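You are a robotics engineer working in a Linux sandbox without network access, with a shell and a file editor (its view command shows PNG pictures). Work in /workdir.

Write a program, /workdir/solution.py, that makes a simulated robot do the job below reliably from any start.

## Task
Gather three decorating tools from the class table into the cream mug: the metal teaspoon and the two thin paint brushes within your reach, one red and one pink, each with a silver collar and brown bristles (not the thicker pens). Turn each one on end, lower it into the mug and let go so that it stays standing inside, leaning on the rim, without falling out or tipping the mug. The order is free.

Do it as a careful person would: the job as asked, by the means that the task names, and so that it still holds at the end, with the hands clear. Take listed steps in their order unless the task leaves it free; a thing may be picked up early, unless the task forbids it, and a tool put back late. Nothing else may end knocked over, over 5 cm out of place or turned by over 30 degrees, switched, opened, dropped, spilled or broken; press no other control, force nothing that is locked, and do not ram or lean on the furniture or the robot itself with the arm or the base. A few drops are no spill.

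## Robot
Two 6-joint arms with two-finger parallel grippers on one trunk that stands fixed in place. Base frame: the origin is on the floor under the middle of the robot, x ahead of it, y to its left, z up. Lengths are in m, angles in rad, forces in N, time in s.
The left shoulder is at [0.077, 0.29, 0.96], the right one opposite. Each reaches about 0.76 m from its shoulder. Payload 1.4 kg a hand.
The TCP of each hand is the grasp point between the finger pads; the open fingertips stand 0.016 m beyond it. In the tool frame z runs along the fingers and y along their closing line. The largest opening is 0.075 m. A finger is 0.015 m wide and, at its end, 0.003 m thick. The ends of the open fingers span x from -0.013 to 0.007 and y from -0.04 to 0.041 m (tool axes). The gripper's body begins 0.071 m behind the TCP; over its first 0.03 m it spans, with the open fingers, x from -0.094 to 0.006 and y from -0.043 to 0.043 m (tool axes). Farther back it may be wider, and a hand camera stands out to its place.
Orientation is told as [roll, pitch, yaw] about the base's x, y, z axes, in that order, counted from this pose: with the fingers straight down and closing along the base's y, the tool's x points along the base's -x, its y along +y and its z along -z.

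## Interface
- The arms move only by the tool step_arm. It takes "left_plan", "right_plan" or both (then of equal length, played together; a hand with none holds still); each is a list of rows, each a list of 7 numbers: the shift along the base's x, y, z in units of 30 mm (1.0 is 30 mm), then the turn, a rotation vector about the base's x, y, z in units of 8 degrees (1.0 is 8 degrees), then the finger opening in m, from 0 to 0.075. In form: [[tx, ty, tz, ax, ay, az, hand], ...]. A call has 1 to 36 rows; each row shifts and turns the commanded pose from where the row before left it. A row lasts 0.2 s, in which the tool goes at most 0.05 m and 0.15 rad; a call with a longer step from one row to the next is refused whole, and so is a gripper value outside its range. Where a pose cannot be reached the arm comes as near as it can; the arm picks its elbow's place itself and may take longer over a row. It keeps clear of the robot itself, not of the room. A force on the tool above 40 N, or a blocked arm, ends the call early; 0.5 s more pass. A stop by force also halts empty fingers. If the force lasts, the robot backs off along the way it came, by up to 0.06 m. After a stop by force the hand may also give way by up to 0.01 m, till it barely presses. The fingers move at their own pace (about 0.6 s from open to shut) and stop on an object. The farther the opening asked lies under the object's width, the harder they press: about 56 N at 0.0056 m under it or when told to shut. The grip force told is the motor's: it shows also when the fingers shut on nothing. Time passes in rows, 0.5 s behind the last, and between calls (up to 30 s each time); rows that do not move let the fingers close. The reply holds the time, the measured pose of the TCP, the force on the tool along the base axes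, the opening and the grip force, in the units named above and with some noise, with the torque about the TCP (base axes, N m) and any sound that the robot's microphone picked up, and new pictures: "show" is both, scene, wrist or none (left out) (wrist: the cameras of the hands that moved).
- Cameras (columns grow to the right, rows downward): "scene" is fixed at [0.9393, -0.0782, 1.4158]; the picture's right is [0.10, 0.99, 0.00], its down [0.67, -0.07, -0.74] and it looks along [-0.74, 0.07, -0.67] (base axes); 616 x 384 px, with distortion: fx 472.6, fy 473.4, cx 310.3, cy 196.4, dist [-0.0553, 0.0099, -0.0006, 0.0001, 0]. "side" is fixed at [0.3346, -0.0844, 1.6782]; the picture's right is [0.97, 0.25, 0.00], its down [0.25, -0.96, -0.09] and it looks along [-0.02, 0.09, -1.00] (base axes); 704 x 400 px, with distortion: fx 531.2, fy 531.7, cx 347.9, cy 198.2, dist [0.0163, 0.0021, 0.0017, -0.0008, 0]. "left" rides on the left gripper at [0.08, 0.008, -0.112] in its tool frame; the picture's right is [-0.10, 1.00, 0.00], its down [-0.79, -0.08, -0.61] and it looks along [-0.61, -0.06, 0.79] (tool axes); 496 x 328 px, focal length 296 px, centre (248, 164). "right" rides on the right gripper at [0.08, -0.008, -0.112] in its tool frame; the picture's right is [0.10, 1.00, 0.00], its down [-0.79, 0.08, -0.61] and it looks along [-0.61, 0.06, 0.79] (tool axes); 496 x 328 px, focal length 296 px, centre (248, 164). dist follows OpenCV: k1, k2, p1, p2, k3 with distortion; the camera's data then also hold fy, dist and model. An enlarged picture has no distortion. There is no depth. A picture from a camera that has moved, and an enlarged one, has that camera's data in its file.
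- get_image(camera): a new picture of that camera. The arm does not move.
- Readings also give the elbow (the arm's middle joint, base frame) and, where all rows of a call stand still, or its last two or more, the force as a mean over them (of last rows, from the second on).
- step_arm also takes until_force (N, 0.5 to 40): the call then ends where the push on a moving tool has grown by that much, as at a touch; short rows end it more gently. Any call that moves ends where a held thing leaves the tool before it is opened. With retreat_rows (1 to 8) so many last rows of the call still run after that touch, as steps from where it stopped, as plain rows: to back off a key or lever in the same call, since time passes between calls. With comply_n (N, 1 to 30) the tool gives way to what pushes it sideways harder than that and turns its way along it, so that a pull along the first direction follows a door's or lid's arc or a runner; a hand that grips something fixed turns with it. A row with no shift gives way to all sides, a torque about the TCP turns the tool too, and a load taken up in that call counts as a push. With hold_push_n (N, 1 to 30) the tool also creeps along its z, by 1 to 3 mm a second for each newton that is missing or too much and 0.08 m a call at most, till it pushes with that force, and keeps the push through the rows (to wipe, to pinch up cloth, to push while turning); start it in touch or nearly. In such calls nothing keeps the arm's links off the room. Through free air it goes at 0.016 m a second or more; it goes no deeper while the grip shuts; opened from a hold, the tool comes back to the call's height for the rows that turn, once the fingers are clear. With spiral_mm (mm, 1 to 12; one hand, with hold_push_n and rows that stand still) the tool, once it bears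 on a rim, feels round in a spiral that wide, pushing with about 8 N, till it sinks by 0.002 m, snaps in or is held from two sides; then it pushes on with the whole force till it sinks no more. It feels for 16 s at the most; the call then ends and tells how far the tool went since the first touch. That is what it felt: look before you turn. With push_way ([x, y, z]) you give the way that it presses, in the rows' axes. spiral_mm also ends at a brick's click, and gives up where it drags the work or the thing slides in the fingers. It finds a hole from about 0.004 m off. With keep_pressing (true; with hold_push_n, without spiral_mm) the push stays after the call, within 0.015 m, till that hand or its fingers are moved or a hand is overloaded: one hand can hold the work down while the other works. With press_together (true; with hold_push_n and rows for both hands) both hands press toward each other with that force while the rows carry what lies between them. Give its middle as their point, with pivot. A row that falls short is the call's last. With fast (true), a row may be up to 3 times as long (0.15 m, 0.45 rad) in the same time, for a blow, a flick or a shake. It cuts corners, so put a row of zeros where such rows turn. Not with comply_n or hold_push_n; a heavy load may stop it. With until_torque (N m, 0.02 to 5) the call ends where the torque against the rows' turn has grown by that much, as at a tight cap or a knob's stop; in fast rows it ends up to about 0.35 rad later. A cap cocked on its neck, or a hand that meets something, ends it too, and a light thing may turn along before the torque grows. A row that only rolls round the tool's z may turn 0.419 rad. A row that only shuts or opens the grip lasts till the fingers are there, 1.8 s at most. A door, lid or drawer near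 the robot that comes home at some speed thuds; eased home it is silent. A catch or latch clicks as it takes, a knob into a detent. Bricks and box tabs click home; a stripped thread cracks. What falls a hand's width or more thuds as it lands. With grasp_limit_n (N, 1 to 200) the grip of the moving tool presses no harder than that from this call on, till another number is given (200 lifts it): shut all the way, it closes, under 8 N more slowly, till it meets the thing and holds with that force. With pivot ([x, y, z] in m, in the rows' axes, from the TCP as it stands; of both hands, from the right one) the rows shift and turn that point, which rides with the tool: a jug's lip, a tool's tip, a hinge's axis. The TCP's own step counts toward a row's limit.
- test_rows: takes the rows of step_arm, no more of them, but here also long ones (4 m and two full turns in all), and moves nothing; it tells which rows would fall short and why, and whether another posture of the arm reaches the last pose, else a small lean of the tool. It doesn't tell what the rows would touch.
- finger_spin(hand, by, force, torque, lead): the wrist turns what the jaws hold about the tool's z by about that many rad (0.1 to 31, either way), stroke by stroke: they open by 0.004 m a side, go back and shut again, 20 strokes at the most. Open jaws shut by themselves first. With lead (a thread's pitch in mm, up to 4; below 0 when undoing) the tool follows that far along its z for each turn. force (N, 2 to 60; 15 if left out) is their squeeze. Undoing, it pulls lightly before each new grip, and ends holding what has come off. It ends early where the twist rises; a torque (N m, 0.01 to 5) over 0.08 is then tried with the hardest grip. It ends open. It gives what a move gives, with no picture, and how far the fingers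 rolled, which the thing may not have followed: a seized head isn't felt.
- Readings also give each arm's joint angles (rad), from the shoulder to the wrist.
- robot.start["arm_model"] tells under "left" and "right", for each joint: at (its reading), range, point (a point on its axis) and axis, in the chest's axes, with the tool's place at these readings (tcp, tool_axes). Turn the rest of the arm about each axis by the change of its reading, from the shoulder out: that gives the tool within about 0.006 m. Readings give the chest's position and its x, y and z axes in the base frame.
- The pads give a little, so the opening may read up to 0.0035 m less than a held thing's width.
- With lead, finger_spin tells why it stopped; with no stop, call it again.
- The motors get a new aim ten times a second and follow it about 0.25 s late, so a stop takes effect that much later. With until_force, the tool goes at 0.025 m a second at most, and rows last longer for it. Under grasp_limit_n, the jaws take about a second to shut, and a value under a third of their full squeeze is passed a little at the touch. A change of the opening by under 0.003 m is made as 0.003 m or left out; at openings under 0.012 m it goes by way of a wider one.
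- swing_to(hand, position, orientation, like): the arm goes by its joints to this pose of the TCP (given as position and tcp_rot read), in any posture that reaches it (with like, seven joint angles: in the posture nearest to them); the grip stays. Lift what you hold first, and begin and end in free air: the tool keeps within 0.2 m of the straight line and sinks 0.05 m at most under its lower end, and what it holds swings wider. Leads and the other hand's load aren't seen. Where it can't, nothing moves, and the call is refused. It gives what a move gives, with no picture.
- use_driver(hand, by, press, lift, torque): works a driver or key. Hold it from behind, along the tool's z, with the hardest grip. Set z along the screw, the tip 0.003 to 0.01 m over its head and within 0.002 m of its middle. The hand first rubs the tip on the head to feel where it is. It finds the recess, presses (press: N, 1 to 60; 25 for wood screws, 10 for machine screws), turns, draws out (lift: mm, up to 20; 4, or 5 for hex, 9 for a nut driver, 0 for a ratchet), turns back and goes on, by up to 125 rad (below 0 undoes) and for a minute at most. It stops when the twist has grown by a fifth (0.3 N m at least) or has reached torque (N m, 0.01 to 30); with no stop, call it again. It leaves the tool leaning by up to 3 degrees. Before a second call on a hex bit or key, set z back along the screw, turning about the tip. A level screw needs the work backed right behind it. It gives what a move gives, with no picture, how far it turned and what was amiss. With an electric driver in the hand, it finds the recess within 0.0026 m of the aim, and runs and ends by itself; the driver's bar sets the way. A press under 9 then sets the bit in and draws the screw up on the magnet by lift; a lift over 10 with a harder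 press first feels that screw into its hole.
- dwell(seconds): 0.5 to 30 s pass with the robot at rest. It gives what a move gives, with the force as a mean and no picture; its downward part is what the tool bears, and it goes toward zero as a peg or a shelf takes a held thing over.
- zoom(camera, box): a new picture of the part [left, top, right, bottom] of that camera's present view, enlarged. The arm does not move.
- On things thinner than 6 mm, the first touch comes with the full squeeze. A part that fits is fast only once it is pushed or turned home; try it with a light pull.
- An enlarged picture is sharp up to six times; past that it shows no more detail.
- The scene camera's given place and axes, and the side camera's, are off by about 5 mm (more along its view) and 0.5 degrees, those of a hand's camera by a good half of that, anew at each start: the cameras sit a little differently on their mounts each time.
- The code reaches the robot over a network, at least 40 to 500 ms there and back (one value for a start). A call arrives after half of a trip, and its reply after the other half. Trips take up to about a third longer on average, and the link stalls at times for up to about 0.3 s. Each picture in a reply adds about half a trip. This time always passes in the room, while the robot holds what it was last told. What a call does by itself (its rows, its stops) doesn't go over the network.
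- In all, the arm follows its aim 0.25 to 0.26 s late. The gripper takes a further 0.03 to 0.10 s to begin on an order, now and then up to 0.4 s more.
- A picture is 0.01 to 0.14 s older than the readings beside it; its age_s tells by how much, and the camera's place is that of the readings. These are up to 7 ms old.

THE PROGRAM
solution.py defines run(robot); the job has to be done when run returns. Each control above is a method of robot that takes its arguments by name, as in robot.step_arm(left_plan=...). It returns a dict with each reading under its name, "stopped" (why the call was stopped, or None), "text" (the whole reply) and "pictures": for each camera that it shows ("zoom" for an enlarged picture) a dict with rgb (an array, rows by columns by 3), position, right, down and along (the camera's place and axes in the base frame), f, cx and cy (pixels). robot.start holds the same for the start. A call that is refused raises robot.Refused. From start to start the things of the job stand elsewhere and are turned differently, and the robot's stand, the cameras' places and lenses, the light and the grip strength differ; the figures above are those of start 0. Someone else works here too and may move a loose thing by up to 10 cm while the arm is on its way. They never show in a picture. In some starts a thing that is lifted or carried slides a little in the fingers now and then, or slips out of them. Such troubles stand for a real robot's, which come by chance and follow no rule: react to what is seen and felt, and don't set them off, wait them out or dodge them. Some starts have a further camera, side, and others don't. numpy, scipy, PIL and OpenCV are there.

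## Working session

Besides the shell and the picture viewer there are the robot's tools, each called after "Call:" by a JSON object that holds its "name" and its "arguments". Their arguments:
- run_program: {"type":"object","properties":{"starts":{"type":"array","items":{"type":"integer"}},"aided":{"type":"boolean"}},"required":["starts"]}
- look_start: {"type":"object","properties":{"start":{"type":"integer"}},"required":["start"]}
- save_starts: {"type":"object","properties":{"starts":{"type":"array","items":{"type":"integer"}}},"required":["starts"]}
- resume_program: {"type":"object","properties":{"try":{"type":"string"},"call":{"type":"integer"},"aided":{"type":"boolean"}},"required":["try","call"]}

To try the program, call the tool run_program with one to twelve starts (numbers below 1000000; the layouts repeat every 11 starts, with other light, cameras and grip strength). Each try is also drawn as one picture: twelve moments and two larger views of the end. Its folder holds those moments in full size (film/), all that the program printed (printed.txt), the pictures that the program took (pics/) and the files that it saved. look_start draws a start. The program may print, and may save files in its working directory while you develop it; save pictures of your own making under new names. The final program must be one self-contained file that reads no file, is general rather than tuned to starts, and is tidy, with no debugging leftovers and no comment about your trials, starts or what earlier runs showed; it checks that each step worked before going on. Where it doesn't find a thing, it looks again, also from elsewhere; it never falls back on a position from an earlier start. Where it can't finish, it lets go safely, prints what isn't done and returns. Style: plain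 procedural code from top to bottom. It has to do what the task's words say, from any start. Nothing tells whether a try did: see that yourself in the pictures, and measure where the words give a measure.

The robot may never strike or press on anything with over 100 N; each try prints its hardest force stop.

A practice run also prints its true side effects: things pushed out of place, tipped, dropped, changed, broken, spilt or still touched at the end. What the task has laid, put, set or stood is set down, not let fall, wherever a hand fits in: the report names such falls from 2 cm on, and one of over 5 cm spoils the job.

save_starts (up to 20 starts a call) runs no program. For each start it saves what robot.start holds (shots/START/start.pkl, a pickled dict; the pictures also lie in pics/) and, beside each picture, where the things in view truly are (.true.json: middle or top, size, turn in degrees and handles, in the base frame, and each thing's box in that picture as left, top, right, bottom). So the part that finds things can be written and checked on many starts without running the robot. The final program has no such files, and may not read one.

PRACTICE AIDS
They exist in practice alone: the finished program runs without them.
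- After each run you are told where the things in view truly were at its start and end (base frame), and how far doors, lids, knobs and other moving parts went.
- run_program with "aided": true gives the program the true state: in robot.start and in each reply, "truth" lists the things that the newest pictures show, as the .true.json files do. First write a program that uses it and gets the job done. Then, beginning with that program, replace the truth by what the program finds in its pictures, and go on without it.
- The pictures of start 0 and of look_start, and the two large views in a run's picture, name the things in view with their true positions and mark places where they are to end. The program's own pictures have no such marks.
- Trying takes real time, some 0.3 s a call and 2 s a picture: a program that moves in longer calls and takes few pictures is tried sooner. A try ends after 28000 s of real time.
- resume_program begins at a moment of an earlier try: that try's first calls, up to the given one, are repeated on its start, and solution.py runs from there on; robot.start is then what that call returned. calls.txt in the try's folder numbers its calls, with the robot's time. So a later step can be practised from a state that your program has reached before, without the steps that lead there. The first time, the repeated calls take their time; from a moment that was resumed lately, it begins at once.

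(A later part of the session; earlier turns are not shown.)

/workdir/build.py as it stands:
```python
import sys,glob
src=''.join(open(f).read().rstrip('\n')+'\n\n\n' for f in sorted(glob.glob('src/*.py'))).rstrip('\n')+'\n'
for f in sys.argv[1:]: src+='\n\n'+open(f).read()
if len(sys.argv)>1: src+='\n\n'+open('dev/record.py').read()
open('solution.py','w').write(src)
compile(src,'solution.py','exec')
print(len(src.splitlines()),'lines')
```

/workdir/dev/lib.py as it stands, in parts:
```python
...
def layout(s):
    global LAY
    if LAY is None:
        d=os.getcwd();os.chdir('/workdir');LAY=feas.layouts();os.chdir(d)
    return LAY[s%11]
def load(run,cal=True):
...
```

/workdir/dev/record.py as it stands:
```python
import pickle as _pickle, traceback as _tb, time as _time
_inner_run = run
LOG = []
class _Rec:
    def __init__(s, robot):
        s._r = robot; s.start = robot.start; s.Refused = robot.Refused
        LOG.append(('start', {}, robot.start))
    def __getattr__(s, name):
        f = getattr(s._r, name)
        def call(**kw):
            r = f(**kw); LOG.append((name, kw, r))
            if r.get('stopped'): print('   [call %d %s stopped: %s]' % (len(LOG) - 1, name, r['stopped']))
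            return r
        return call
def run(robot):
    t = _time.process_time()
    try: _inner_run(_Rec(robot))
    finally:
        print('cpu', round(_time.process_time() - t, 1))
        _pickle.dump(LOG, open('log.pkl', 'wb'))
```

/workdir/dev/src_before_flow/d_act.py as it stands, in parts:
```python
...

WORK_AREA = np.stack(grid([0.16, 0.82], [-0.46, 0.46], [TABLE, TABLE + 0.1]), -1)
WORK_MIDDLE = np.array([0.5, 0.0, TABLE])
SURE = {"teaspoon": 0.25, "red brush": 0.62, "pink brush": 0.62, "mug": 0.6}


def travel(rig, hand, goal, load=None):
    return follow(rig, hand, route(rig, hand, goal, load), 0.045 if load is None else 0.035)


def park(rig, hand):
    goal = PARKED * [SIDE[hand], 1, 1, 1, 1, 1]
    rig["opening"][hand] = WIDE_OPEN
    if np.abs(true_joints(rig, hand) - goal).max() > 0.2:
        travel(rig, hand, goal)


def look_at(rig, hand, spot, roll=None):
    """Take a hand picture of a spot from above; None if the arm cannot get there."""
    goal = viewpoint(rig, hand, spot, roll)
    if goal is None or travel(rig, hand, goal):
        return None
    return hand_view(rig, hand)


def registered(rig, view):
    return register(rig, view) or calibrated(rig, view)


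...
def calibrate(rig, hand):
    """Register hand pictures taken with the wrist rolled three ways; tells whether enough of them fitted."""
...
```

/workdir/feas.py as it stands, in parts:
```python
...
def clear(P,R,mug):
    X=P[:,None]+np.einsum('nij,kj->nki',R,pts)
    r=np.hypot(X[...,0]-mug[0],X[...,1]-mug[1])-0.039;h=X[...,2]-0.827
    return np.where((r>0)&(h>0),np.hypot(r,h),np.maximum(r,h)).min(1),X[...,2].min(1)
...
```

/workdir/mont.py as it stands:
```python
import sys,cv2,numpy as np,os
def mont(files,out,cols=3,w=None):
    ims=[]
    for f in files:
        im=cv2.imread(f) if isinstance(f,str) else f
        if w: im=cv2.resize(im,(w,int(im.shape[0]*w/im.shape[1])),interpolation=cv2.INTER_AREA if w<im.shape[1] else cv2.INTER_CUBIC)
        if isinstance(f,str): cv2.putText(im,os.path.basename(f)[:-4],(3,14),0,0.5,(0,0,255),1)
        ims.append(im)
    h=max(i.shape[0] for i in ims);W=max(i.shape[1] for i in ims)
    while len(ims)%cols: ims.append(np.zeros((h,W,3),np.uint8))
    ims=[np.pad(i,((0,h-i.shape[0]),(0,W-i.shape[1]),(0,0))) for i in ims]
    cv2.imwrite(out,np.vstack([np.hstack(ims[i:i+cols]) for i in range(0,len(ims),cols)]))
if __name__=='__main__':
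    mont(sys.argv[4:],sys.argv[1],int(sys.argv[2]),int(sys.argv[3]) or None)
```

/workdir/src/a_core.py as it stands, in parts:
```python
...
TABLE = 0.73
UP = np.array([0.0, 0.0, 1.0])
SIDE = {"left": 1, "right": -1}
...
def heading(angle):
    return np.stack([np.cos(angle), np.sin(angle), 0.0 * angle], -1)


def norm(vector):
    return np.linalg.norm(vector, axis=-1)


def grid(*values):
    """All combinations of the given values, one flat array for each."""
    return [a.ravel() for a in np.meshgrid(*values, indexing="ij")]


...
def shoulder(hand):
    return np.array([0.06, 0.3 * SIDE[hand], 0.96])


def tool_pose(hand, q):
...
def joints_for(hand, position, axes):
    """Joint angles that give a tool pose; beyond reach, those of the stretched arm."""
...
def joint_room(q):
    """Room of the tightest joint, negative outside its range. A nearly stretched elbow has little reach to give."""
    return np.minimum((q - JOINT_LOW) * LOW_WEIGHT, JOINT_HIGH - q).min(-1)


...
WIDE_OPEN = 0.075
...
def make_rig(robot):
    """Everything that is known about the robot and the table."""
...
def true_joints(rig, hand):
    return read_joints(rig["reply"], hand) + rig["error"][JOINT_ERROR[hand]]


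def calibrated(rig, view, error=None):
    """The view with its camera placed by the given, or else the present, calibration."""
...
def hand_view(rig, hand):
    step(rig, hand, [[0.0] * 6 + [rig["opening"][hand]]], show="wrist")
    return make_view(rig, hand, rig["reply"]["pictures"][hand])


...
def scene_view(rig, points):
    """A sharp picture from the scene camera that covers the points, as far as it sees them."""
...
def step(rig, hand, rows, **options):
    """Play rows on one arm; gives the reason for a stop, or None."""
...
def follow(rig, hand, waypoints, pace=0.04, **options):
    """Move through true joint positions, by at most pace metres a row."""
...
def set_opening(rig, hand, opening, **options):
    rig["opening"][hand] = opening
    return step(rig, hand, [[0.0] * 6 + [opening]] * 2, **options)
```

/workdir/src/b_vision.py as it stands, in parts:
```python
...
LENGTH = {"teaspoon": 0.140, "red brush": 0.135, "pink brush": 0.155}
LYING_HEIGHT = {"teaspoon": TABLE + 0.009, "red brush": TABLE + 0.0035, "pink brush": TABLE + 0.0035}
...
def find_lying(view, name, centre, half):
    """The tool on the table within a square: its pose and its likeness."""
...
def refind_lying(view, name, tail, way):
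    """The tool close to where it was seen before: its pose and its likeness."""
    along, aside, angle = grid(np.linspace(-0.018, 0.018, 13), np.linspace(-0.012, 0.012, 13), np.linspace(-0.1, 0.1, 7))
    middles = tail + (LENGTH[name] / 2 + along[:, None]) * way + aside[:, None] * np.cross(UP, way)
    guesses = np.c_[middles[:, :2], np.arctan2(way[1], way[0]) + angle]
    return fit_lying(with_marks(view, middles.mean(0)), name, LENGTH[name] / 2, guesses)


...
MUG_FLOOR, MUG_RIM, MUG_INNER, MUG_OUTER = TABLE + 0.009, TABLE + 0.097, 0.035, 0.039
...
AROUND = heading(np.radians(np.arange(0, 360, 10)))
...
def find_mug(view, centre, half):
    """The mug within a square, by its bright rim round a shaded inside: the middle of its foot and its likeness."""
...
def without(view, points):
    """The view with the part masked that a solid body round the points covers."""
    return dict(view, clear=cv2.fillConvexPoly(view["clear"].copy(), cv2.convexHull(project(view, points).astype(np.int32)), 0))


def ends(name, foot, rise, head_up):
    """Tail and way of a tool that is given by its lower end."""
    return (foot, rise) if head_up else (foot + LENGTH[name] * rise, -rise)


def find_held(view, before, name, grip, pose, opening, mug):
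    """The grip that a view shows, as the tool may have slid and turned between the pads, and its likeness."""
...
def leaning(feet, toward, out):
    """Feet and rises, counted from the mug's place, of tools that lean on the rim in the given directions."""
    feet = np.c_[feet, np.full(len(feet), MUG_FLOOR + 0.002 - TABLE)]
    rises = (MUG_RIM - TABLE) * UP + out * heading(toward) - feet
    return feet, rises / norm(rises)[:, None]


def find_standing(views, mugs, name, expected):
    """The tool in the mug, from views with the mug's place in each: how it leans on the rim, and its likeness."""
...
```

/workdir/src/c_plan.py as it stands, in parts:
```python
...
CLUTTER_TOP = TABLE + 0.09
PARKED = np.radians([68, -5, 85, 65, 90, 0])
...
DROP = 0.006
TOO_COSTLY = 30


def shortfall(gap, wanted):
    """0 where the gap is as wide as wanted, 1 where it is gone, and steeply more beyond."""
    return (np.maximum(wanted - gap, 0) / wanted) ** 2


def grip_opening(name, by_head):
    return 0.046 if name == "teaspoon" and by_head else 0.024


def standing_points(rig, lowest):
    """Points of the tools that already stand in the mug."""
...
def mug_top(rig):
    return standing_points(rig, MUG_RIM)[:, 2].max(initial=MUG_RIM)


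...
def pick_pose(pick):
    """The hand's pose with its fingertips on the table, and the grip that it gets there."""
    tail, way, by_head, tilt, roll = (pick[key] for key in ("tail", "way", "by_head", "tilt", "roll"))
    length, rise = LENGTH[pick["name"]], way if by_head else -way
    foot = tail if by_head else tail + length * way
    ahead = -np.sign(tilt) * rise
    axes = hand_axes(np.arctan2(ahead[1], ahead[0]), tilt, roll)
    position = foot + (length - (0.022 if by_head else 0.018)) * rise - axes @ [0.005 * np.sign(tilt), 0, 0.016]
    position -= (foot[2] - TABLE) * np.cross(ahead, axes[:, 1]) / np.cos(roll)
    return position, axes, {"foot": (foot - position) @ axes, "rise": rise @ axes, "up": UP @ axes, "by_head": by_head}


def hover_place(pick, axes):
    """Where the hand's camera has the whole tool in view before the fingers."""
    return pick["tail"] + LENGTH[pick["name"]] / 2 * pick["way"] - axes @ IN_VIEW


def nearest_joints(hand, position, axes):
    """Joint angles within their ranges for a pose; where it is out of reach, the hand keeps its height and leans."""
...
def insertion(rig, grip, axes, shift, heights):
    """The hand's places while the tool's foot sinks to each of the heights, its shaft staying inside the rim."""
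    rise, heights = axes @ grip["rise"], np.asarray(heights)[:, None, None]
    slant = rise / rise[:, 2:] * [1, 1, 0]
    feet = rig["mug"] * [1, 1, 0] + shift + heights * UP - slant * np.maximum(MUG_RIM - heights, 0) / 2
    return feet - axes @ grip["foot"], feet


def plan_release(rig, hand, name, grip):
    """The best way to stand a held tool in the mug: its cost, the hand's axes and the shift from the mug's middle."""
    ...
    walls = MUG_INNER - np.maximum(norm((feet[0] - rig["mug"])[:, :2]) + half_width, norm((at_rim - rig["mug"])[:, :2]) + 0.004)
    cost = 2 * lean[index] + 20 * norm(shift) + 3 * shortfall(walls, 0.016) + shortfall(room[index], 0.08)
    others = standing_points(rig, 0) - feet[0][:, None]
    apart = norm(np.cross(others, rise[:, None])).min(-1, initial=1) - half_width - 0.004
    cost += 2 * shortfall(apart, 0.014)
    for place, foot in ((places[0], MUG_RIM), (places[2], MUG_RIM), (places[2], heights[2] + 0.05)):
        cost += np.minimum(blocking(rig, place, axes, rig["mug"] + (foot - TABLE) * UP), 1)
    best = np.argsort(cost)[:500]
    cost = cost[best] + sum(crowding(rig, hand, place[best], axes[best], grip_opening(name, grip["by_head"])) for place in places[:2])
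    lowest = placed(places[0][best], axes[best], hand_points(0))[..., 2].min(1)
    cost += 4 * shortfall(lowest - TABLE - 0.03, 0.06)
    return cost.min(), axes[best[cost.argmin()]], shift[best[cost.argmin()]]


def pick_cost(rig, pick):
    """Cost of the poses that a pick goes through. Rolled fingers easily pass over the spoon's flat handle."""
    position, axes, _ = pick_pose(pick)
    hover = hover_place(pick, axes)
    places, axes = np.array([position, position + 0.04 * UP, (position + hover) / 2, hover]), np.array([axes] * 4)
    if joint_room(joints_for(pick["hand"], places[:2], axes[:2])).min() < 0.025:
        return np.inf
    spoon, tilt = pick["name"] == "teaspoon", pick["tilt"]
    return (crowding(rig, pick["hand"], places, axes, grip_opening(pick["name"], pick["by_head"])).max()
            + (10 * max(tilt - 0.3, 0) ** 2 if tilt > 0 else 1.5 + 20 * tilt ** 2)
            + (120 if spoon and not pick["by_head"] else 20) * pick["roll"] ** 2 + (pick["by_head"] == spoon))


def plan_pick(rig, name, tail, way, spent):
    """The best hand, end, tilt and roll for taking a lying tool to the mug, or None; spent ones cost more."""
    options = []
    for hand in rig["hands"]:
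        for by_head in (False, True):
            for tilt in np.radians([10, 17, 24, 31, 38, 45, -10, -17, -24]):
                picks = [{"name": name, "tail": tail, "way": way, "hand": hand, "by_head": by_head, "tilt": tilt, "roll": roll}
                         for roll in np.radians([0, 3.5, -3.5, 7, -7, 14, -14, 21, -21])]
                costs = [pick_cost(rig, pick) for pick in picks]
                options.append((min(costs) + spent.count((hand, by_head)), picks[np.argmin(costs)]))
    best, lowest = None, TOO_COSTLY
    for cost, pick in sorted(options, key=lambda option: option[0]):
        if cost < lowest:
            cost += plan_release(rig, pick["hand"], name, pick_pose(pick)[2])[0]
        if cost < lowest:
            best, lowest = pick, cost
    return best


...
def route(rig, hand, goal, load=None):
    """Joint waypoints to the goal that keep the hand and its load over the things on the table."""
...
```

```bash
cd /workdir && cat > t25.py <<'E'
exec(open('dev/lib.py').read())
s=int(sys.argv[1]);rig=load('006_start%d'%s,False)[0];L=layout(s);rig['mug']=np.r_[L['mug'][0][:2],TABLE]
c,u,ln=L['spoon'];name='teaspoon';tail=np.r_[(c-u*ln/2)[:2],LYING_HEIGHT[name]];print(rig['mug'],tail,u)
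for hand in SIDE:
  for by_head in(False,True):
    for tilt in [10,17,24,31,38,45,-10,-17,-24]:
      row=[]
      for roll in[0,-3.5,-7,-10,-14,-21,7,14]:
        p=dict(name=name,tail=tail,way=u,hand=hand,by_head=by_head,tilt=np.radians(tilt),roll=np.radians(roll));P,R,g=pick_pose(p);q=joints_for(hand,P,R)
        row.append(pick_cost(rig,p))
      if np.isfinite(row).any() or hand=='right':
        p['roll']=0;P,R,g=pick_pose(p);print(hand,by_head,tilt,np.round(row,1),np.degrees(joints_for(hand,P,R)).round(),round(plan_release(rig,hand,name,g)[0],1))
E
python3 t25.py 9; python3 - <<'E'
import pickle,numpy as np
exec(open('/workdir/dev/lib.py').read())
for s in range(11):
    L=layout(s);print(s,{k:(np.round(v[0][:2],2).tolist(),round(np.degrees(np.arctan2(v[1][1],v[1][0])))) for k,v in L.items()})
E
```

```text
[ 0.52  -0.108  0.73 ] [ 0.625 -0.305  0.739] [0.035 0.999 0.   ]
right False 10 [ inf  inf  inf  3.9  7.2 16.1  inf  inf] [ 3. 87. 14. 79. 80. 85.] 7.7
right False 17 [ inf  inf  inf  3.8  7.2 16.1  inf  inf] [ 1. 87. 14. 79. 73. 87.] 2.1
right False 24 [ inf  inf  inf  4.   7.3 16.3  inf  inf] [-2. 87. 14. 79. 66. 90.] 0.3
right False 31 [ inf  inf  inf  4.5  7.7 16.7  inf  inf] [-4. 87. 14. 80. 59. 92.] 0.2
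right False 38 [ inf  inf  inf  inf  8.5 17.4  inf  inf] [-6. 88. 14. 81. 52. 95.] 0.2
right False 45 [ inf  inf  inf  inf 10.  19.1  inf  inf] [-8. 89. 14. 83. 45. 99.] 0.2
right False -10 [inf inf inf inf inf inf inf 9.3] [ -6.  88.  14.  79.  80. -86.] 0.5
right False -17 [ inf  inf  inf  inf  inf  inf  inf 10.4] [ -8.  89.  14.  79.  73. -84.] 0.2
right False -24 [ inf  inf  inf  inf  inf  inf  inf 12.3] [-10.  91.  14.  79.  66. -81.] 0.2
right True 10 [inf inf inf inf inf inf inf 2.3] [  10.   87.   14.   82.  100. -102.] 9.8
right True 17 [inf inf inf inf inf inf inf inf] [  12.   87.   14.   84.  106. -104.] 2.8
right True 24 [inf inf inf inf inf inf inf inf] [  14.   87.   14.   86.  113. -107.] 0.5
right True 31 [inf inf inf inf inf inf inf inf] [  16.   88.   14.   89.  119. -111.] 0.2
right True 38 [inf inf inf inf inf inf inf inf] [  18.   89.   14.   93.  125. -115.] 0.2
right True 45 [inf inf inf inf inf inf inf inf] [  20.   90.   14.   97.  131. -120.] 0.2
right True -10 [ inf  inf  inf  inf  inf 17.5  inf  inf] [18. 88. 14. 81. 99. 70.] 0.7
right True -17 [inf inf inf inf inf inf inf inf] [ 20.  89.  14.  83. 106.  68.] 0.2
right True -24 [inf inf inf inf inf inf inf inf] [ 21.  91.  14.  86. 112.  65.] 0.2
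0 {'pink': ([0.29, 0.14], 59), 'red': ([0.4, 0.13], 47), 'spoon': ([0.53, -0.14], 7), 'mug': ([0.43, -0.03], 20)}
1 {'pink': ([0.31, 0.21], 7), 'red': ([0.41, 0.13], -107), 'spoon': ([0.52, -0.13], 119), 'mug': ([0.35, -0.03], 122)}
2 {'pink': ([0.64, 0.14], 89), 'red': ([0.54, 0.17], -156), 'spoon': ([0.35, -0.15], -173), 'mug': ([0.45, 0.02], -45)}
3 {'pink': ([0.52, 0.32], 16), 'red': ([0.52, 0.15], -166), 'spoon': ([0.58, -0.18], -172), 'mug': ([0.5, 0.0], -91)}
4 {'pink': ([0.3, 0.22], 13), 'red': ([0.37, 0.07], 51), 'spoon': ([0.52, -0.14], -66), 'mug': ([0.43, -0.04], 70)}
5 {'pink': ([0.34, 0.18], 56), 'red': ([0.47, 0.18], -70), 'spoon': ([0.65, -0.15], -175), 'mug': ([0.53, -0.01], -118)}
6 {'pink': ([0.47, 0.18], 14), 'red': ([0.53, 0.03], 40), 'spoon': ([0.45, -0.27], 164), 'mug': ([0.45, -0.16], 146)}
7 {'pink': ([0.56, 0.25], 173), 'red': ([0.53, 0.14], 44), 'spoon': ([0.56, -0.32], -79), 'mug': ([0.53, -0.04], -106)}
8 {'pink': ([0.26, 0.19], 60), 'red': ([0.37, 0.17], -177), 'spoon': ([0.57, -0.1], 65), 'mug': ([0.42, -0.06], 134)}
9 {'pink': ([0.49, 0.17], -28), 'red': ([0.58, 0.02], -161), 'spoon': ([0.63, -0.24], 88), 'mug': ([0.52, -0.11], 3)}
10 {'pink': ([0.41, 0.16], 178), 'red': ([0.42, -0.01], 32), 'spoon': ([0.48, -0.29], 84), 'mug': ([0.38, -0.19], 118)}
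```

```bash
cd /workdir && python3 - <<'E'
def sub(path,old,new):
    s=open(path).read();assert s.count(old)==1,(path,old,s.count(old));open(path,'w').write(s.replace(old,new))
A,Bv,C,D='src/a_core.py','src/b_vision.py','src/c_plan.py','src/d_act.py'
sub(C,'[0, 3.5, -3.5, 7, -7, 14, -14, 21, -21]','[0, 3.5, -3.5, 7, -7, 10, -10, 14, -14, 20, -20]')
sub(C,'''def grip_opening(name, by_head):
    return 0.046 if name == "teaspoon" and by_head else 0.024
''','''def hold(name, by_head):
    """How a tool is held by one of its ends."""
    return HOLDS[("bowl" if by_head else "handle") if name == "teaspoon" else ("collar" if by_head else "tail")]
''')
sub(C,'''TOO_COSTLY = 30
''','''TOO_COSTLY = 30
HOLDS = {"bowl": {"inset": 0.022, "open": 0.046, "near": 0.034, "width": (0.025, 0.03)},
         "handle": {"inset": 0.028, "open": 0.024, "near": 0.013, "width": (0.0055, 0.0095)},
         "collar": {"inset": 0.022, "open": 0.024, "near": 0.013, "width": (0.002, 0.0075)},
         "tail": {"inset": 0.018, "open": 0.024, "near": 0.013, "width": (0.0015, 0.0075)}}
''')
s=open(C).read()
s=s.replace('grip_opening(name, grip["by_head"])','hold(name, grip["by_head"])["open"]').replace('grip_opening(pick["name"], pick["by_head"])','hold(pick["name"], pick["by_head"])["open"]')
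s=s.replace('(length - (0.022 if by_head else 0.018)) * rise','(length - hold(pick["name"], by_head)["inset"]) * rise')
open(C,'w').write(s)
sub(D,'''WORK_AREA = np.stack(grid([0.16, 0.82], [-0.46, 0.46], [TABLE, TABLE + 0.1]), -1)
WORK_MIDDLE = np.array([0.5, 0.0, TABLE])
SURE = {"teaspoon": 0.25, "red brush": 0.62, "pink brush": 0.62, "mug": 0.6}
''','''WORK_AREA = np.stack(grid([0.16, 0.82], [-0.5, 0.5], [TABLE, TABLE + 0.1]), -1)
WORK_MIDDLE = np.array([0.5, 0.0, TABLE])
SEARCH_SPOTS = np.stack(grid([0.32, 0.48, 0.64], [-0.36, -0.12, 0.12, 0.36], [TABLE]), -1)
SURE_OF_MUG = 0.56
SURE = {"teaspoon": {"lying": 0.42, "again": 0.25, "close": 0.1, "held": 0.13, "standing": 0.08},
        "red brush": {"lying": 0.66, "again": 0.4, "close": 0.32, "held": 0.3, "standing": 0.15},
        "pink brush": {"lying": 0.66, "again": 0.4, "close": 0.32, "held": 0.3, "standing": 0.15}}
''')
open(D,'a').write('''

def search(rig, find, sure, near, trust_scene=True):
    """Try a finder on the scene picture, then on hand pictures all over the table, from a likely place outward."""
    found, score = find(calibrated(rig, rig["survey"]), WORK_MIDDLE, 0.55)
    if score >= sure and trust_scene:
        return found
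    for spot in sorted(SEARCH_SPOTS, key=lambda place: norm(place - near)):
        hand = min(rig["hands"], key=lambda side: norm(spot - shoulder(side)))
        view = look_at(rig, hand, spot)
        if view is not None:
            found, score = find(registered(rig, view), spot, 0.2)
            if score >= sure:
                return found
    return None


def survey(rig):
    """Take the arms out of the way, picture the table and find the mug; tells whether it was found."""
    for hand in SIDE:
        park(rig, hand)
    rig["survey"] = scene_view(rig, WORK_AREA)
    mug = search(rig, find_mug, SURE_OF_MUG, WORK_MIDDLE if rig["mug"] is None else rig["mug"])
    if mug is not None:
        rig["mug"] = mug
    return mug is not None


def find_on_table(rig, name, view, centre, half):
    """Like find_lying, but blind to the mug and to what stands in it."""
    body = [rig["mug"] + MUG_OUTER * AROUND + height * UP for height in (0, MUG_RIM - TABLE)]
    return find_lying(without(view, np.vstack(body + [standing_points(rig, MUG_RIM)])), name, centre, half)


def watch_mug(rig):
    """Picture the mug and the space over it. Gives the view and how far the mug has moved, None if it is not seen."""
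    view = scene_view(rig, rig["mug"] + np.stack(grid([-0.12, 0.12], [-0.12, 0.12], [0.09, 0.26]), -1))
    mug, score = find_mug(view, rig["mug"], 0.13)
    if score < SURE_OF_MUG:
        return view, None
    moved, rig["mug"] = norm(mug - rig["mug"]), mug
    return view, moved


def check_mug(rig, hand):
    """Look into the mug from above and from the side, and note which tools stand in it and how they lean."""
    above = look_at(rig, hand, rig["mug"] + (MUG_RIM - TABLE) * UP)
    if not survey(rig):
        return
    views, mugs = [rig["survey"]], [rig["mug"]]
    if above is not None:
        mug, score = find_mug(above, rig["mug"], 0.03)
        if score >= SURE_OF_MUG:
            views, mugs = views + [above], mugs + [mug]
    for name, expected in rig["standing"].items():
        tool, score = find_standing(views, mugs, name, expected)
        lying = find_on_table(rig, name, rig["survey"], WORK_MIDDLE, 0.55)[1] >= SURE[name]["lying"]
        seen = score >= SURE[name]["standing"] and not lying
        rig["standing"][name] = dict(tool if seen else expected, seen=seen)
''')
sub(D,'''def travel(rig, hand, goal, load=None):
    return follow(rig, hand, route(rig, hand, goal, load), 0.045 if load is None else 0.035)


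def park(rig, hand):
    goal = PARKED * [SIDE[hand], 1, 1, 1, 1, 1]
    rig["opening"][hand] = WIDE_OPEN
    if np.abs(true_joints(rig, hand) - goal).max() > 0.2:
        travel(rig, hand, goal)
''','''def parked(hand):
    return PARKED * [SIDE[hand], 1, 1, 1, 1, 1]


def park(rig, hand):
    rig["opening"][hand] = WIDE_OPEN
    for _ in range(2):
        if np.abs(true_joints(rig, hand) - parked(hand)).max() > 0.2:
            follow(rig, hand, route(rig, hand, parked(hand)), 0.045)


def travel(rig, hand, goal, load=None):
    """Take one arm to the goal with the other one out of its way; gives the reason for a stop, or None."""
    park(rig, "left" if hand == "right" else "right")
    return follow(rig, hand, route(rig, hand, goal, load), 0.045 if load is None else 0.035)
''')
open('src/e_run.py','w').write('''# ------------------------------------------------------------------ handling
# Each step gives None when it has worked, or else says what went wrong.

ATTEMPTS = 6
SHIFTED = 0.012


def move(rig, hand, places, axes, pace, **options):
    """Move through places with the hand's axes kept, then take out what the soft joints fell short."""
    waypoints = [nearest_joints(hand, place, axes) for place in places]
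    return follow(rig, hand, waypoints, pace, **options) or follow(rig, hand, waypoints[-1:], 0.01, **options)


def over(position, *heights):
    return position + np.array(heights)[:, None] * UP


def holding(rig, hand):
    return rig["opening"][hand] == 0 and rig["reply"][hand + "_opening"] > 0.0008


def load_points(name, grip):
    return grip["foot"] + np.linspace(0, LENGTH[name], 5)[:, None] * grip["rise"]


def aim(rig, pick):
    """Bring the open fingers just over the tool, correcting its place from above and from close by."""
    name, hand = pick["name"], pick["hand"]
    for _ in range(2):
        axes = pick_pose(pick)[1]
        rig["opening"][hand] = WIDE_OPEN
        if travel(rig, hand, nearest_joints(hand, hover_place(pick, axes), axes)):
            return "the way to it was blocked"
        pose, score = refind_lying(registered(rig, hand_view(rig, hand)), name, pick["tail"], pick["way"])
        if score < SURE[name]["again"]:
            return "it no longer lay where it had been seen"
        pick["tail"], pick["way"] = pose
        position, axes, _ = pick_pose(pick)
        if joint_room(joints_for(hand, position, axes)) < 0:
            return "it lay just out of reach"
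        rig["opening"][hand] = hold(name, pick["by_head"])["open"]
        if move(rig, hand, over(position, 0.04, 0.018), axes, 0.025):
            return "the way down to it was blocked"
        (tail, way), score = refind_lying(hand_view(rig, hand), name, pick["tail"], pick["way"])
        if score >= SURE[name]["close"]:
            across = np.cross(UP, way)
            pick["tail"] = pick["tail"] + across * np.clip((tail - position) @ across - (pick["tail"] - position) @ np.cross(UP, pick["way"]), -0.006, 0.006)
            break
    return None


def pinch(rig, pick):
    """Feel for the table with the fingertips, close them on the tool and lift it."""
    hand, how = pick["hand"], hold(pick["name"], pick["by_head"])
    position, axes, pick["grip"] = pick_pose(pick)
    stop = follow(rig, hand, [nearest_joints(hand, position + 0.004 * UP, axes)], 0.005)
    for opening, then in ((how["open"], how["near"]), (how["near"], 0.0)):
        still = [0.0] * 6 + [opening]
        stop = (stop or step(rig, hand, [still] * 5, hold_push_n=3, push_way=[0, 0, -1])
                or step(rig, hand, [[0, 0, 0.004 / 0.03, 0, 0, 0, opening], still, still]) or set_opening(rig, hand, then))
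    if stop or not how["width"][0] < rig["reply"][hand + "_opening"] < how["width"][1]:
        set_opening(rig, hand, how["open"])
        return "the fingers did not close squarely on it"
    follow(rig, hand, [nearest_joints(hand, place, axes) for place in over(position, 0.04, 0.09)], 0.02)
    return None if holding(rig, hand) else "it slipped out as it was lifted"


def lower_into_mug(rig, pick):
    """Turn the held tool on end over the mug and lower it in, watching both the grip and the mug on the way."""
    name, hand = pick["name"], pick["hand"]
    for _ in range(5):
        cost, axes, shift = plan_release(rig, hand, name, pick["grip"])
        if cost > TOO_COSTLY:
            return "the mug could not be reached with it"
        heights = [mug_top(rig) + 0.02, MUG_RIM + 0.005, MUG_RIM - 0.035, MUG_FLOOR + DROP]
        entry = nearest_joints(hand, insertion(rig, pick["grip"], axes[None], shift, heights)[0][0, 0], axes)
        stop = travel(rig, hand, entry, load_points(name, pick["grip"])) or follow(rig, hand, [entry])
        if stop or not holding(rig, hand):
            return "the way to the mug was blocked" if holding(rig, hand) else "it slipped out on the way to the mug"
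        view, moved = watch_mug(rig)
        if moved is None:
            return "the mug was not in sight"
        if moved > SHIFTED:
            continue
        grip, score = find_held(view, rig["survey"], name, pick["grip"], tool_pose(hand, true_joints(rig, hand)),
                                rig["reply"][hand + "_opening"], rig["mug"])
        if score < SURE[name]["held"]:
            return "it was not seen in the hand"
        slid, pick["grip"] = norm(grip["foot"] - pick["grip"]["foot"]), grip
        if slid > 2 * SHIFTED:
            continue
        places = insertion(rig, grip, axes[None], shift, heights)[0][:, 0]
        for depth, place in enumerate(places):
            stop = move(rig, hand, [place], axes, 0.015, until_force=15)
            if not holding(rig, hand):
                return None if depth > 1 else "it slipped out over the mug"
            landed = tool_pose(hand, true_joints(rig, hand))[0][2] < places[-1, 2] + 0.02
            if (stop and not landed) or (depth and (watch_mug(rig)[1] or 0) > SHIFTED):
                break
        else:
            return None
        move(rig, hand, places[depth::-1], axes, 0.015)
    return "it could not be lowered into the mug"


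def let_go(rig, pick):
    """Open the fingers in the mug and draw them back from the tool, which falls over against the rim."""
    name, hand = pick["name"], pick["hand"]
    position, axes = tool_pose(hand, true_joints(rig, hand))
    set_opening(rig, hand, hold(name, pick["by_head"])["open"])
    follow(rig, hand, [nearest_joints(hand, place, axes) for place in over(position - 0.03 * axes[:, 2], 0.015, 0.08)], 0.02)
    rise = axes @ pick["grip"]["rise"]
    toward = np.arctan2(rise[1:2], rise[:1])
    feet, rises = leaning(-0.02 * heading(toward)[:, :2], toward, 0.031)
    rig["standing"][name] = {"foot": feet[0], "rise": rises[0], "by_head": pick["by_head"], "seen": False}
    rig["opening"][hand] = WIDE_OPEN


def put_back(rig, pick):
    """Lay the held tool down where it was taken from."""
    hand = pick["hand"]
    position, axes, _ = pick_pose(pick)
    travel(rig, hand, nearest_joints(hand, position + 0.09 * UP, axes), load_points(pick["name"], pick["grip"]))
    move(rig, hand, over(position, 0.04, 0.006), axes, 0.015)
    set_opening(rig, hand, hold(pick["name"], pick["by_head"])["open"])


def rise(rig, pick):
    """Lift the empty fingers straight off the table."""
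    hand = pick["hand"]
    position, axes = tool_pose(hand, true_joints(rig, hand))
    rig["opening"][hand] = hold(pick["name"], pick["by_head"])["open"]
    if position[2] < CLUTTER_TOP:
        follow(rig, hand, [nearest_joints(hand, position + 0.07 * UP, axes)], 0.025)


def gather(rig, name, earlier):
    """One attempt to find a tool and stand it in the mug; earlier holds the picks of the attempts before."""
    def find(view, centre, half):
        return find_on_table(rig, name, view, centre, half)

    scene_pose, _ = find(rig["survey"], WORK_MIDDLE, 0.55)
    unconfirmed = bool(earlier) and "grip" not in earlier[-1] and scene_pose is not None and norm(scene_pose[0] - earlier[-1]["tail"]) < SHIFTED
    pose = search(rig, find, SURE[name]["lying"], earlier[-1]["tail"] if earlier else WORK_MIDDLE, not unconfirmed)
    if pose is None:
        return "it was not found"
    rig["standing"].pop(name, None)
    pick = plan_pick(rig, name, *pose, [(before["hand"], before["by_head"]) for before in earlier])
    if pick is None:
        return "no hand can take it to the mug from where it lies"
    earlier.append(pick)
    trouble = aim(rig, pick) or pinch(rig, pick) or lower_into_mug(rig, pick)
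    if trouble is None:
        let_go(rig, pick)
        return None
    if holding(rig, pick["hand"]):
        put_back(rig, pick)
    rise(rig, pick)
    return trouble


def run(robot):
    rig = make_rig(robot)
    survey(rig)
    rig["hands"] = [hand for hand in SIDE if calibrate(rig, hand)]
    if not rig["hands"]:
        print("Not done: the cameras could not be matched with each other, so nothing was touched.")
        return
    survey(rig)
    picks, troubles = {name: [] for name in LENGTH}, {name: [] for name in LENGTH}
    while True:
        waiting = [name for name in LENGTH if not rig["standing"].get(name, {}).get("seen")]
        open_to_try = [name for name in waiting if len(troubles[name]) < ATTEMPTS]
        if not open_to_try or rig["mug"] is None:
            break
        name = min(open_to_try, key=lambda tool: len(troubles[tool]) // 3)
        trouble = gather(rig, name, picks[name])
        troubles[name].append(trouble or "it was let go in the mug but is not seen standing there")
        if trouble:
            print(f"The {name}: {trouble}.")
        if name in rig["standing"]:
            check_mug(rig, picks[name][-1]["hand"])
        else:
            survey(rig)
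    for hand in SIDE:
        park(rig, hand)
    for name in waiting:
        print(f"Not done: the {name} is not in the mug; {troubles[name][-1] if troubles[name] else 'the mug was not found'}.")
    if not waiting:
        print("The teaspoon and both brushes stand in the mug.")
''')
E
python3 t13.py | grep -E "spoon"
```

```text
0 spoon r tail [31.  0.] pick 1.2 rel 0.4 block [0. 0. 0.] lean 5.0 -30.0 [ 57.  45.  96.  33. 144.  98.] t0.3
1 spoon l head [31.  0.] pick 1.6 rel 0.2 block [0. 0. 0.] lean 5.0 -120.0 [-28.  42.  99.  36. 144.  93.] t0.6
2 spoon r tail [-10.   0.] pick 2.1 rel 0.8 block [0. 0. 0.] lean 11.0 -0.0 [ 52.  35. 115. -28. 137. -25.] t0.2
3 spoon r head [31.  0.] pick 1.6 rel 0.2 block [0. 0. 0.] lean 5.0 -60.0 [ 52.  63.  59.  53. 144.  94.] t0.3
4 spoon r head [24. -7.] pick 2.6 rel 0.5 block [0. 0. 0.] lean 11.0 -30.0 [ 55.  41. 103.  26. 144. 102.] t0.4
5 spoon r head [24.  0.] pick 1.1 rel 0.6 block [0. 0. 0.] lean 11.0 120.0 [ 15.  64.  59.  46.  35. -98.] t0.3
6 spoon r tail [-10.   4.] pick 3.1 rel 0.8 block [0. 0. 0.] lean 11.0 -30.0 [ 37.  26. 127. -16. 151. -42.] t0.1
7 spoon r tail [31.  0.] pick 1.0 rel 0.4 block [0. 0. 0.] lean 5.0 90.0 [  11.   56.   74.   37.   37. -106.] t0.3
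8 spoon r tail [31.  0.] pick 0.6 rel 0.4 block [0. 0. 0.] lean 5.0 -30.0 [ 56.  38. 108.  25. 143. 101.] t0.4
9 spoon r tail [ 31. -10.] pick 4.5 rel 0.4 block [0. 0. 0.] lean 11.0 -60.0 [ 40.  49.  83.  38. 138.  99.] t0.3
10 spoon r tail [31.  0.] pick 0.6 rel 0.4 block [0. 0. 0.] lean 5.0 90.0 [ -9.  35. 115.  45.  37. -72.] t0.5
```

```bash
cd /workdir && cat > dev/trace.py <<'E'
EV = []
_rig = {}
_line = []
def _flush():
    if _line: print(' '.join(_line)); _line.clear()
def _wrap(fname, after):
    f = globals()[fname]
    def g(*a, **k):
        r = f(*a, **k); after(r, *a, **k); return r
    globals()[fname] = g
def _ev(tag, **kw):
    rig = _rig['rig']
    EV.append(dict(tag=tag, call=len(LOG) - 1, error=rig["error"].copy(), mug=None if rig["mug"] is None else rig["mug"].copy(), standing=dict(rig["standing"]), **dict(_rig.get('now', {}), **kw)))
_wrap('make_rig', lambda r, *a: _rig.update(rig=r))
def _planned(p, rig, name, *a):
    _flush()
    if p:
        _rig['now'] = dict(name=name, hand=p['hand'])
        _line.append('%s %s %s t%.0f r%.0f' % (name[:4], p['hand'][0], 'head' if p['by_head'] else 'tail', np.degrees(p['tilt']), np.degrees(p['roll'])))
_wrap('plan_pick', _planned)
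def _refound(r, view, name, tail, way):
    near = view['tool'][0][2] < TABLE + 0.06
    _ev('near' if near else 'hover', tail=tail, way=way, found=r); _line.append('%s%.2f' % ('n' if near else 'h', r[1]))
_wrap('refind_lying', _refound)
def _opened(r, rig, hand, opening, **k):
    if opening == 0: _line.append('o%.1f' % (1000 * rig['reply'][hand + '_opening']))
_wrap('set_opening', _opened)
def _held(r, view, before, name, grip, pose, opening, mug):
    _ev('entry', grip=grip, found=r); _line.append('held%.2f d%.0f o%.1f' % (r[1], 1000 * norm(r[0]['foot'] - grip['foot']), 1000 * opening))
_wrap('find_held', _held)
def _watched(r, rig): _ev('watch', moved=r[1]); _line.append('m?' if r[1] is None else 'm%.0f' % (1000 * r[1]))
_wrap('watch_mug', _watched)
def _stood(r, views, mugs, name, expected):
    _ev('stand', name=name, found=r, expected=expected); _line.append('%s%d:%.2f' % (name[0].upper(), len(views), r[1]))
_wrap('find_standing', _stood)
def _looked(r, rig, hand, spot, roll=None):
    if r is not None: _ev('cal' if roll is not None else 'above' if spot[2] > TABLE + 0.01 else 'search', hand=hand)
    if roll is None and spot[2] < TABLE + 0.01: _line.append('look')
_wrap('look_at', _looked)
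_wrap('survey', lambda r, rig: _ev('scene'))
_wrap('calibrate', lambda r, rig, hand: r or _line.append('NOCAL ' + hand))
_run = run
def run(robot):
    try: _run(robot)
    finally:
        _flush(); _pickle.dump((_rig['rig']['error'], _rig['rig']['doubt'], EV), open('cal.pkl', 'wb'))
E
python3 build.py dev/trace.py
```

```text
1308 lines
```

Call:
{"name": "run_program", "arguments": {"starts": [20,21,22,23], "aided": true}}

```text
start 20: the program ran to its end; ended at 299 s after 237 calls; force stops 0; side effects: none; picture: runs/010_start20/film.png
truly, at the start (base frame, m): paint brush middle [0.492, 0.172, 0.733], turned -28.0 degrees; desk mug top [0.521, -0.108, 0.739], turned 3.0 degrees; paint brush middle [0.585, 0.023, 0.733], turned -161.0 degrees; teaspoon middle [0.627, -0.235, 0.739], turned 88.0 degrees; mug middle [0.539, -0.107, 0.779], turned 3.0 degrees; work mat middle [0.583, -0.176, 0.731], turned 0.0 degrees; white paper sheet middle [0.579, 0.378, 0.73], its own corners [[0.487, 0.248, 0.73], [0.677, 0.253, 0.73], [0.671, 0.508, 0.73], [0.481, 0.503, 0.73]], 100% lying open; wooden rolling pin middle [0.71, -0.179, 0.743], turned 80.0 degrees; wooden rolling pin middle [0.585, 0.584, 0.743], turned 4.0 degrees; mobile phone middle [0.556, 0.662, 0.734], turned 4.0 degrees
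truly, at the end (base frame, m): paint brush middle [0.515, -0.079, 0.813], turned -99.0 degrees; desk mug top [0.52, -0.106, 0.739], turned 3.0 degrees; paint brush middle [0.522, -0.083, 0.804], turned 87.0 degrees; teaspoon middle [0.656, -0.138, 0.739], turned 106.0 degrees
truly, parts that move: plain cupcake box lid turns from 0 (shut) to 125 (open) degrees: 143.2 at the start, 143.2 to 143.2 on the way, 143.2 at the end; cupcake box lid turns from 0 (shut) to 125 (open) degrees: -0 at the start, -0 to -0 on the way, -0 at the end
The teaspoon: it no longer lay where it had been seen.
teas r tail t31 r-10 h0.56 n0.07 h0.02
The teaspoon: the fingers did not close squarely on it.
teas r tail t38 r-10 h0.58 n0.49 o0.0
The teaspoon: the fingers did not close squarely on it.
teas r tail t31 r-20 h0.40 n0.34 o0.7
red  r head t31 r-7 h0.84 n0.80 o4.1 m1 held0.95 d1 o4.1 m0 m0 m1 R2:0.49
   [call 162 step_arm stopped: stopped in row 2 (left hand): the force on the tool changed by as much as was asked; the commanded pose now lies on the row's line, as far along as the tool got]
   [call 179 step_arm stopped: stopped in row 4 (left hand): the force on the tool changed by as much as was asked; the commanded pose now lies on the row's line, as far along as the tool got]
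pink l tail t17 r0 h0.68 n0.71 o3.0 m1 held0.80 d16 o3.0 m0 held0.82 d7 o3.0 m0 m1 m1 R2:0.19 P2:0.28
The teaspoon: the fingers did not close squarely on it.
teas r tail t24 r-20 h0.47 n0.45 o0.0
The teaspoon: no hand can take it to the mug from where it lies.
The teaspoon: no hand can take it to the mug from where it lies.
Not done: the teaspoon is not in the mug; no hand can take it to the mug from where it lies.
cpu 59.8

start 21: the program ran to its end; ended at 304 s after 192 calls; force stops 0; side effects: none; picture: runs/010_start21/film.png
truly, at the start (base frame, m): paint brush middle [0.412, 0.157, 0.733], turned 178.0 degrees; paint brush middle [0.424, -0.008, 0.733], turned 32.0 degrees; teaspoon middle [0.485, -0.291, 0.739], turned 84.0 degrees; mug middle [0.368, -0.172, 0.779], turned 118.0 degrees; white paper sheet middle [0.429, 0.328, 0.73], its own corners [[0.337, 0.198, 0.73], [0.527, 0.203, 0.73], [0.521, 0.458, 0.73], [0.331, 0.453, 0.73]], 100% lying open; wooden rolling pin middle [0.435, 0.534, 0.743], turned 4.0 degrees; work mat middle [0.433, -0.226, 0.731], turned 0.0 degrees; mobile phone middle [0.406, 0.612, 0.734], turned 4.0 degrees; plain cupcake middle [0.61, 0.424, 0.763], turned 93.0 degrees; wooden rolling pin middle [0.56, -0.229, 0.743], turned 80.0 degrees; plain cupcake middle [0.608, 0.345, 0.763], turned -113.0 degrees; cupcake box lid middle [0.654, 0.379, 0.793], turned to -0.0 degrees (shut 0.0, open 125.0); dusting pouch middle [0.587, 0.213, 0.78], turned 80.0 degrees; cupcake box middle [0.649, 0.384, 0.765], turned -1.0 degrees; mobile phone middle [0.399, 0.752, 0.734], turned -1.0 degrees; cornflour pot middle [0.587, 0.213, 0.749], turned 0.0 degrees
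truly, at the end (base frame, m): paint brush middle [0.362, -0.189, 0.803], turned -150.0 degrees; desk mug top [0.376, -0.187, 0.739], turned 118.0 degrees; paint brush middle [0.377, -0.197, 0.794], turned 123.0 degrees; teaspoon middle [0.394, -0.201, 0.803], turned 145.0 degrees; mobile phone middle [0.406, 0.612, 0.734], turned 4.0 degrees; wooden rolling pin middle [0.435, 0.534, 0.743], turned 4.0 degrees; mobile phone middle [0.399, 0.752, 0.734], turned -1.0 degrees
truly, parts that move: cupcake box lid turns from 0 (shut) to 125 (open) degrees: -0 at the start, -0 to -0 on the way, -0 at the end; plain cupcake box lid turns from 0 (shut) to 125 (open) degrees: 143.2 at the start, 143.2 to 143.2 on the way, 143.2 at the end
teas r tail t31 r0 h0.69 n0.58 o6.9 m5 held0.51 d3 o6.9 m0 m0 m0 T2:0.21
red  r tail t24 r7 h0.74 n0.71 o2.8 m0 held0.84 d3 o2.8 m0 m0 m1 T2:0.17 R2:0.52
   [call 155 step_arm stopped: stopped in row 1 (left hand): the force on the tool changed by as much as was asked; the commanded pose now lies on the row's line, as far along as the tool got]
The teaspoon and both brushes stand in the mug.
pink l head t10 r0 h0.90 n0.84 o4.5 m1 held0.82 d6 o4.5 m0 held0.89 d4 o4.5 m1 m1 m2 T2:0.14 R2:0.45 P2:0.59
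cpu 68.7

start 22: the program ran to its end; ended at 238 s after 169 calls; force stops 0; side effects: none; picture: runs/010_start22/film.png
truly, at the start (base frame, m): paint brush middle [0.29, 0.136, 0.733], turned 59.0 degrees; desk mug top [0.428, -0.025, 0.739], turned 20.0 degrees; paint brush middle [0.397, 0.128, 0.733], turned 48.0 degrees; teaspoon middle [0.532, -0.138, 0.739], turned 7.0 degrees; mug middle [0.445, -0.019, 0.779], turned 20.0 degrees; fluted pastry cutter middle [0.391, 0.312, 0.748], turned 45.0 degrees; dusting pouch middle [0.335, 0.353, 0.78], turned 125.0 degrees; large round pastry cutter middle [0.469, 0.267, 0.745], turned 45.0 degrees; cornflour pot middle [0.335, 0.353, 0.749], turned 45.0 degrees; work mat middle [0.537, -0.066, 0.731], turned 45.0 degrees; glass ramekin middle [0.557, 0.304, 0.749], turned 45.0 degrees; dusting pouch middle [0.617, 0.152, 0.774], turned 85.0 degrees; buttercream tub lid middle [0.467, 0.425, 0.772], turned 145.0 degrees; cornflour pot middle [0.617, 0.152, 0.749], turned 45.0 degrees; buttercream tub middle [0.467, 0.425, 0.751], turned 145.0 degrees; white paper sheet middle [0.142, 0.323, 0.73], its own corners [[0.17, 0.166, 0.73], [0.3, 0.304, 0.73], [0.115, 0.48, 0.73], [-0.016, 0.342, 0.73]], 100% lying open
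truly, at the end (base frame, m): paint brush middle [0.416, -0.033, 0.803], turned -120.0 degrees; desk mug top [0.428, -0.024, 0.739], turned 21.0 degrees; paint brush middle [0.431, -0.042, 0.799], turned 101.0 degrees; teaspoon middle [0.452, -0.036, 0.806], turned 163.0 degrees; cupcake box lid middle [0.266, 0.518, 0.793], turned to -0.0 degrees (shut 0.0, open 125.0); plain cupcake middle [0.259, 0.574, 0.763], turned -145.0 degrees; plain cupcake middle [0.202, 0.519, 0.763], turned 138.0 degrees; cupcake box middle [0.258, 0.518, 0.765], turned 44.0 degrees; plain cupcake middle [0.314, 0.517, 0.763], turned 9.0 degrees; large mint fondant bag middle [0.011, 0.677, 0.74], turned 135.0 degrees; dusting pouch middle [0.335, 0.353, 0.78], turned 125.0 degrees; gel pen middle [0.462, 0.606, 0.735], turned 37.0 degrees; bottle photo prop middle [0.306, 0.82, 0.732], turned 41.0 degrees; cornflour pot middle [0.335, 0.353, 0.749], turned 45.0 degrees; buttercream tub lid middle [0.467, 0.425, 0.772], turned 145.0 degrees
truly, parts that move: cupcake box lid turns from 0 (shut) to 125 (open) degrees: -0 at the start, -0 to -0 on the way, -0 at the end
teas r tail t31 r0 h0.44 n0.42 o6.7 m2 held0.41 d16 o6.7 m0 m0 m0 T2:0.15
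red  l tail t24 r4 h0.81 n0.69 o3.1 m1 held0.72 d5 o3.1 m0 m0 m2 T2:0.17 R2:0.55
The teaspoon and both brushes stand in the mug.
pink l head t17 r-4 h0.93 n0.80 o4.2 m0 held0.79 d4 o4.2 m0 m0 m0 T2:0.17 R2:0.55 P2:0.58
cpu 53.5

start 23: the program ran to its end; ended at 233 s after 152 calls; force stops 0; side effects: none; picture: runs/010_start23/film.png
truly, at the start (base frame, m): paint brush middle [0.306, 0.213, 0.733], turned 8.0 degrees; desk mug top [0.346, -0.034, 0.738], turned 122.0 degrees; paint brush middle [0.409, 0.127, 0.733], turned -107.0 degrees; teaspoon middle [0.517, -0.127, 0.739], turned 119.0 degrees; mug middle [0.335, -0.018, 0.778], turned 122.0 degrees; fluted pastry cutter middle [0.391, 0.312, 0.748], turned 45.0 degrees; large round pastry cutter middle [0.469, 0.267, 0.745], turned 45.0 degrees; dusting pouch middle [0.335, 0.353, 0.78], turned 125.0 degrees; cornflour pot middle [0.335, 0.353, 0.749], turned 45.0 degrees; work mat middle [0.537, -0.066, 0.731], turned 45.0 degrees; glass ramekin middle [0.557, 0.304, 0.749], turned 45.0 degrees; dusting pouch middle [0.617, 0.152, 0.774], turned 85.0 degrees; buttercream tub lid middle [0.467, 0.425, 0.772], turned 145.0 degrees; cornflour pot middle [0.617, 0.152, 0.749], turned 45.0 degrees; white paper sheet middle [0.142, 0.323, 0.73], its own corners [[0.17, 0.166, 0.73], [0.3, 0.304, 0.73], [0.115, 0.48, 0.73], [-0.016, 0.342, 0.73]], 100% lying open; buttercream tub middle [0.467, 0.425, 0.751], turned 145.0 degrees
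truly, at the end (base frame, m): paint brush middle [0.349, -0.045, 0.803], turned -66.0 degrees; desk mug top [0.346, -0.034, 0.738], turned 122.0 degrees; paint brush middle [0.359, -0.044, 0.8], turned 161.0 degrees; teaspoon middle [0.341, -0.008, 0.803], turned 107.0 degrees; cupcake box lid middle [0.266, 0.518, 0.793], turned to -0.0 degrees (shut 0.0, open 125.0); plain cupcake middle [0.259, 0.574, 0.763], turned -145.0 degrees; plain cupcake middle [0.202, 0.519, 0.763], turned 138.0 degrees; cupcake box middle [0.258, 0.518, 0.765], turned 44.0 degrees; plain cupcake middle [0.314, 0.517, 0.763], turned 9.0 degrees; plain cupcake middle [0.257, 0.462, 0.763], turned -68.0 degrees; large mint fondant bag middle [0.011, 0.677, 0.74], turned 135.0 degrees; wooden rolling pin middle [0.001, 0.473, 0.743], turned 49.0 degrees; dusting pouch middle [0.335, 0.353, 0.78], turned 125.0 degrees; dusting pouch middle [-0.018, 0.842, 0.776], turned 165.0 degrees; bottle photo prop middle [0.306, 0.82, 0.732], turned 41.0 degrees; wine glass photo prop middle [0.056, 0.84, 0.732], turned 36.0 degrees
truly, parts that move: cupcake box lid turns from 0 (shut) to 125 (open) degrees: -0 at the start, -0 to -0 on the way, -0 at the end
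teas r head t24 r0 h0.66 n0.61 o25.4 m0 held0.29 d10 o25.4 m0 m1 m? T2:0.31
red  l tail t-10 r0 h0.86 n0.50 o2.8 m1 held0.84 d10 o2.8 m0 m2 m2 T2:0.13 R2:0.49
The teaspoon and both brushes stand in the mug.
pink l head t-10 r0 h0.86 n0.51 o4.0 m0 held0.81 d9 o4.0 m0 m1 m0 T2:0.13 R2:0.47 P2:0.35
cpu 49.7
```

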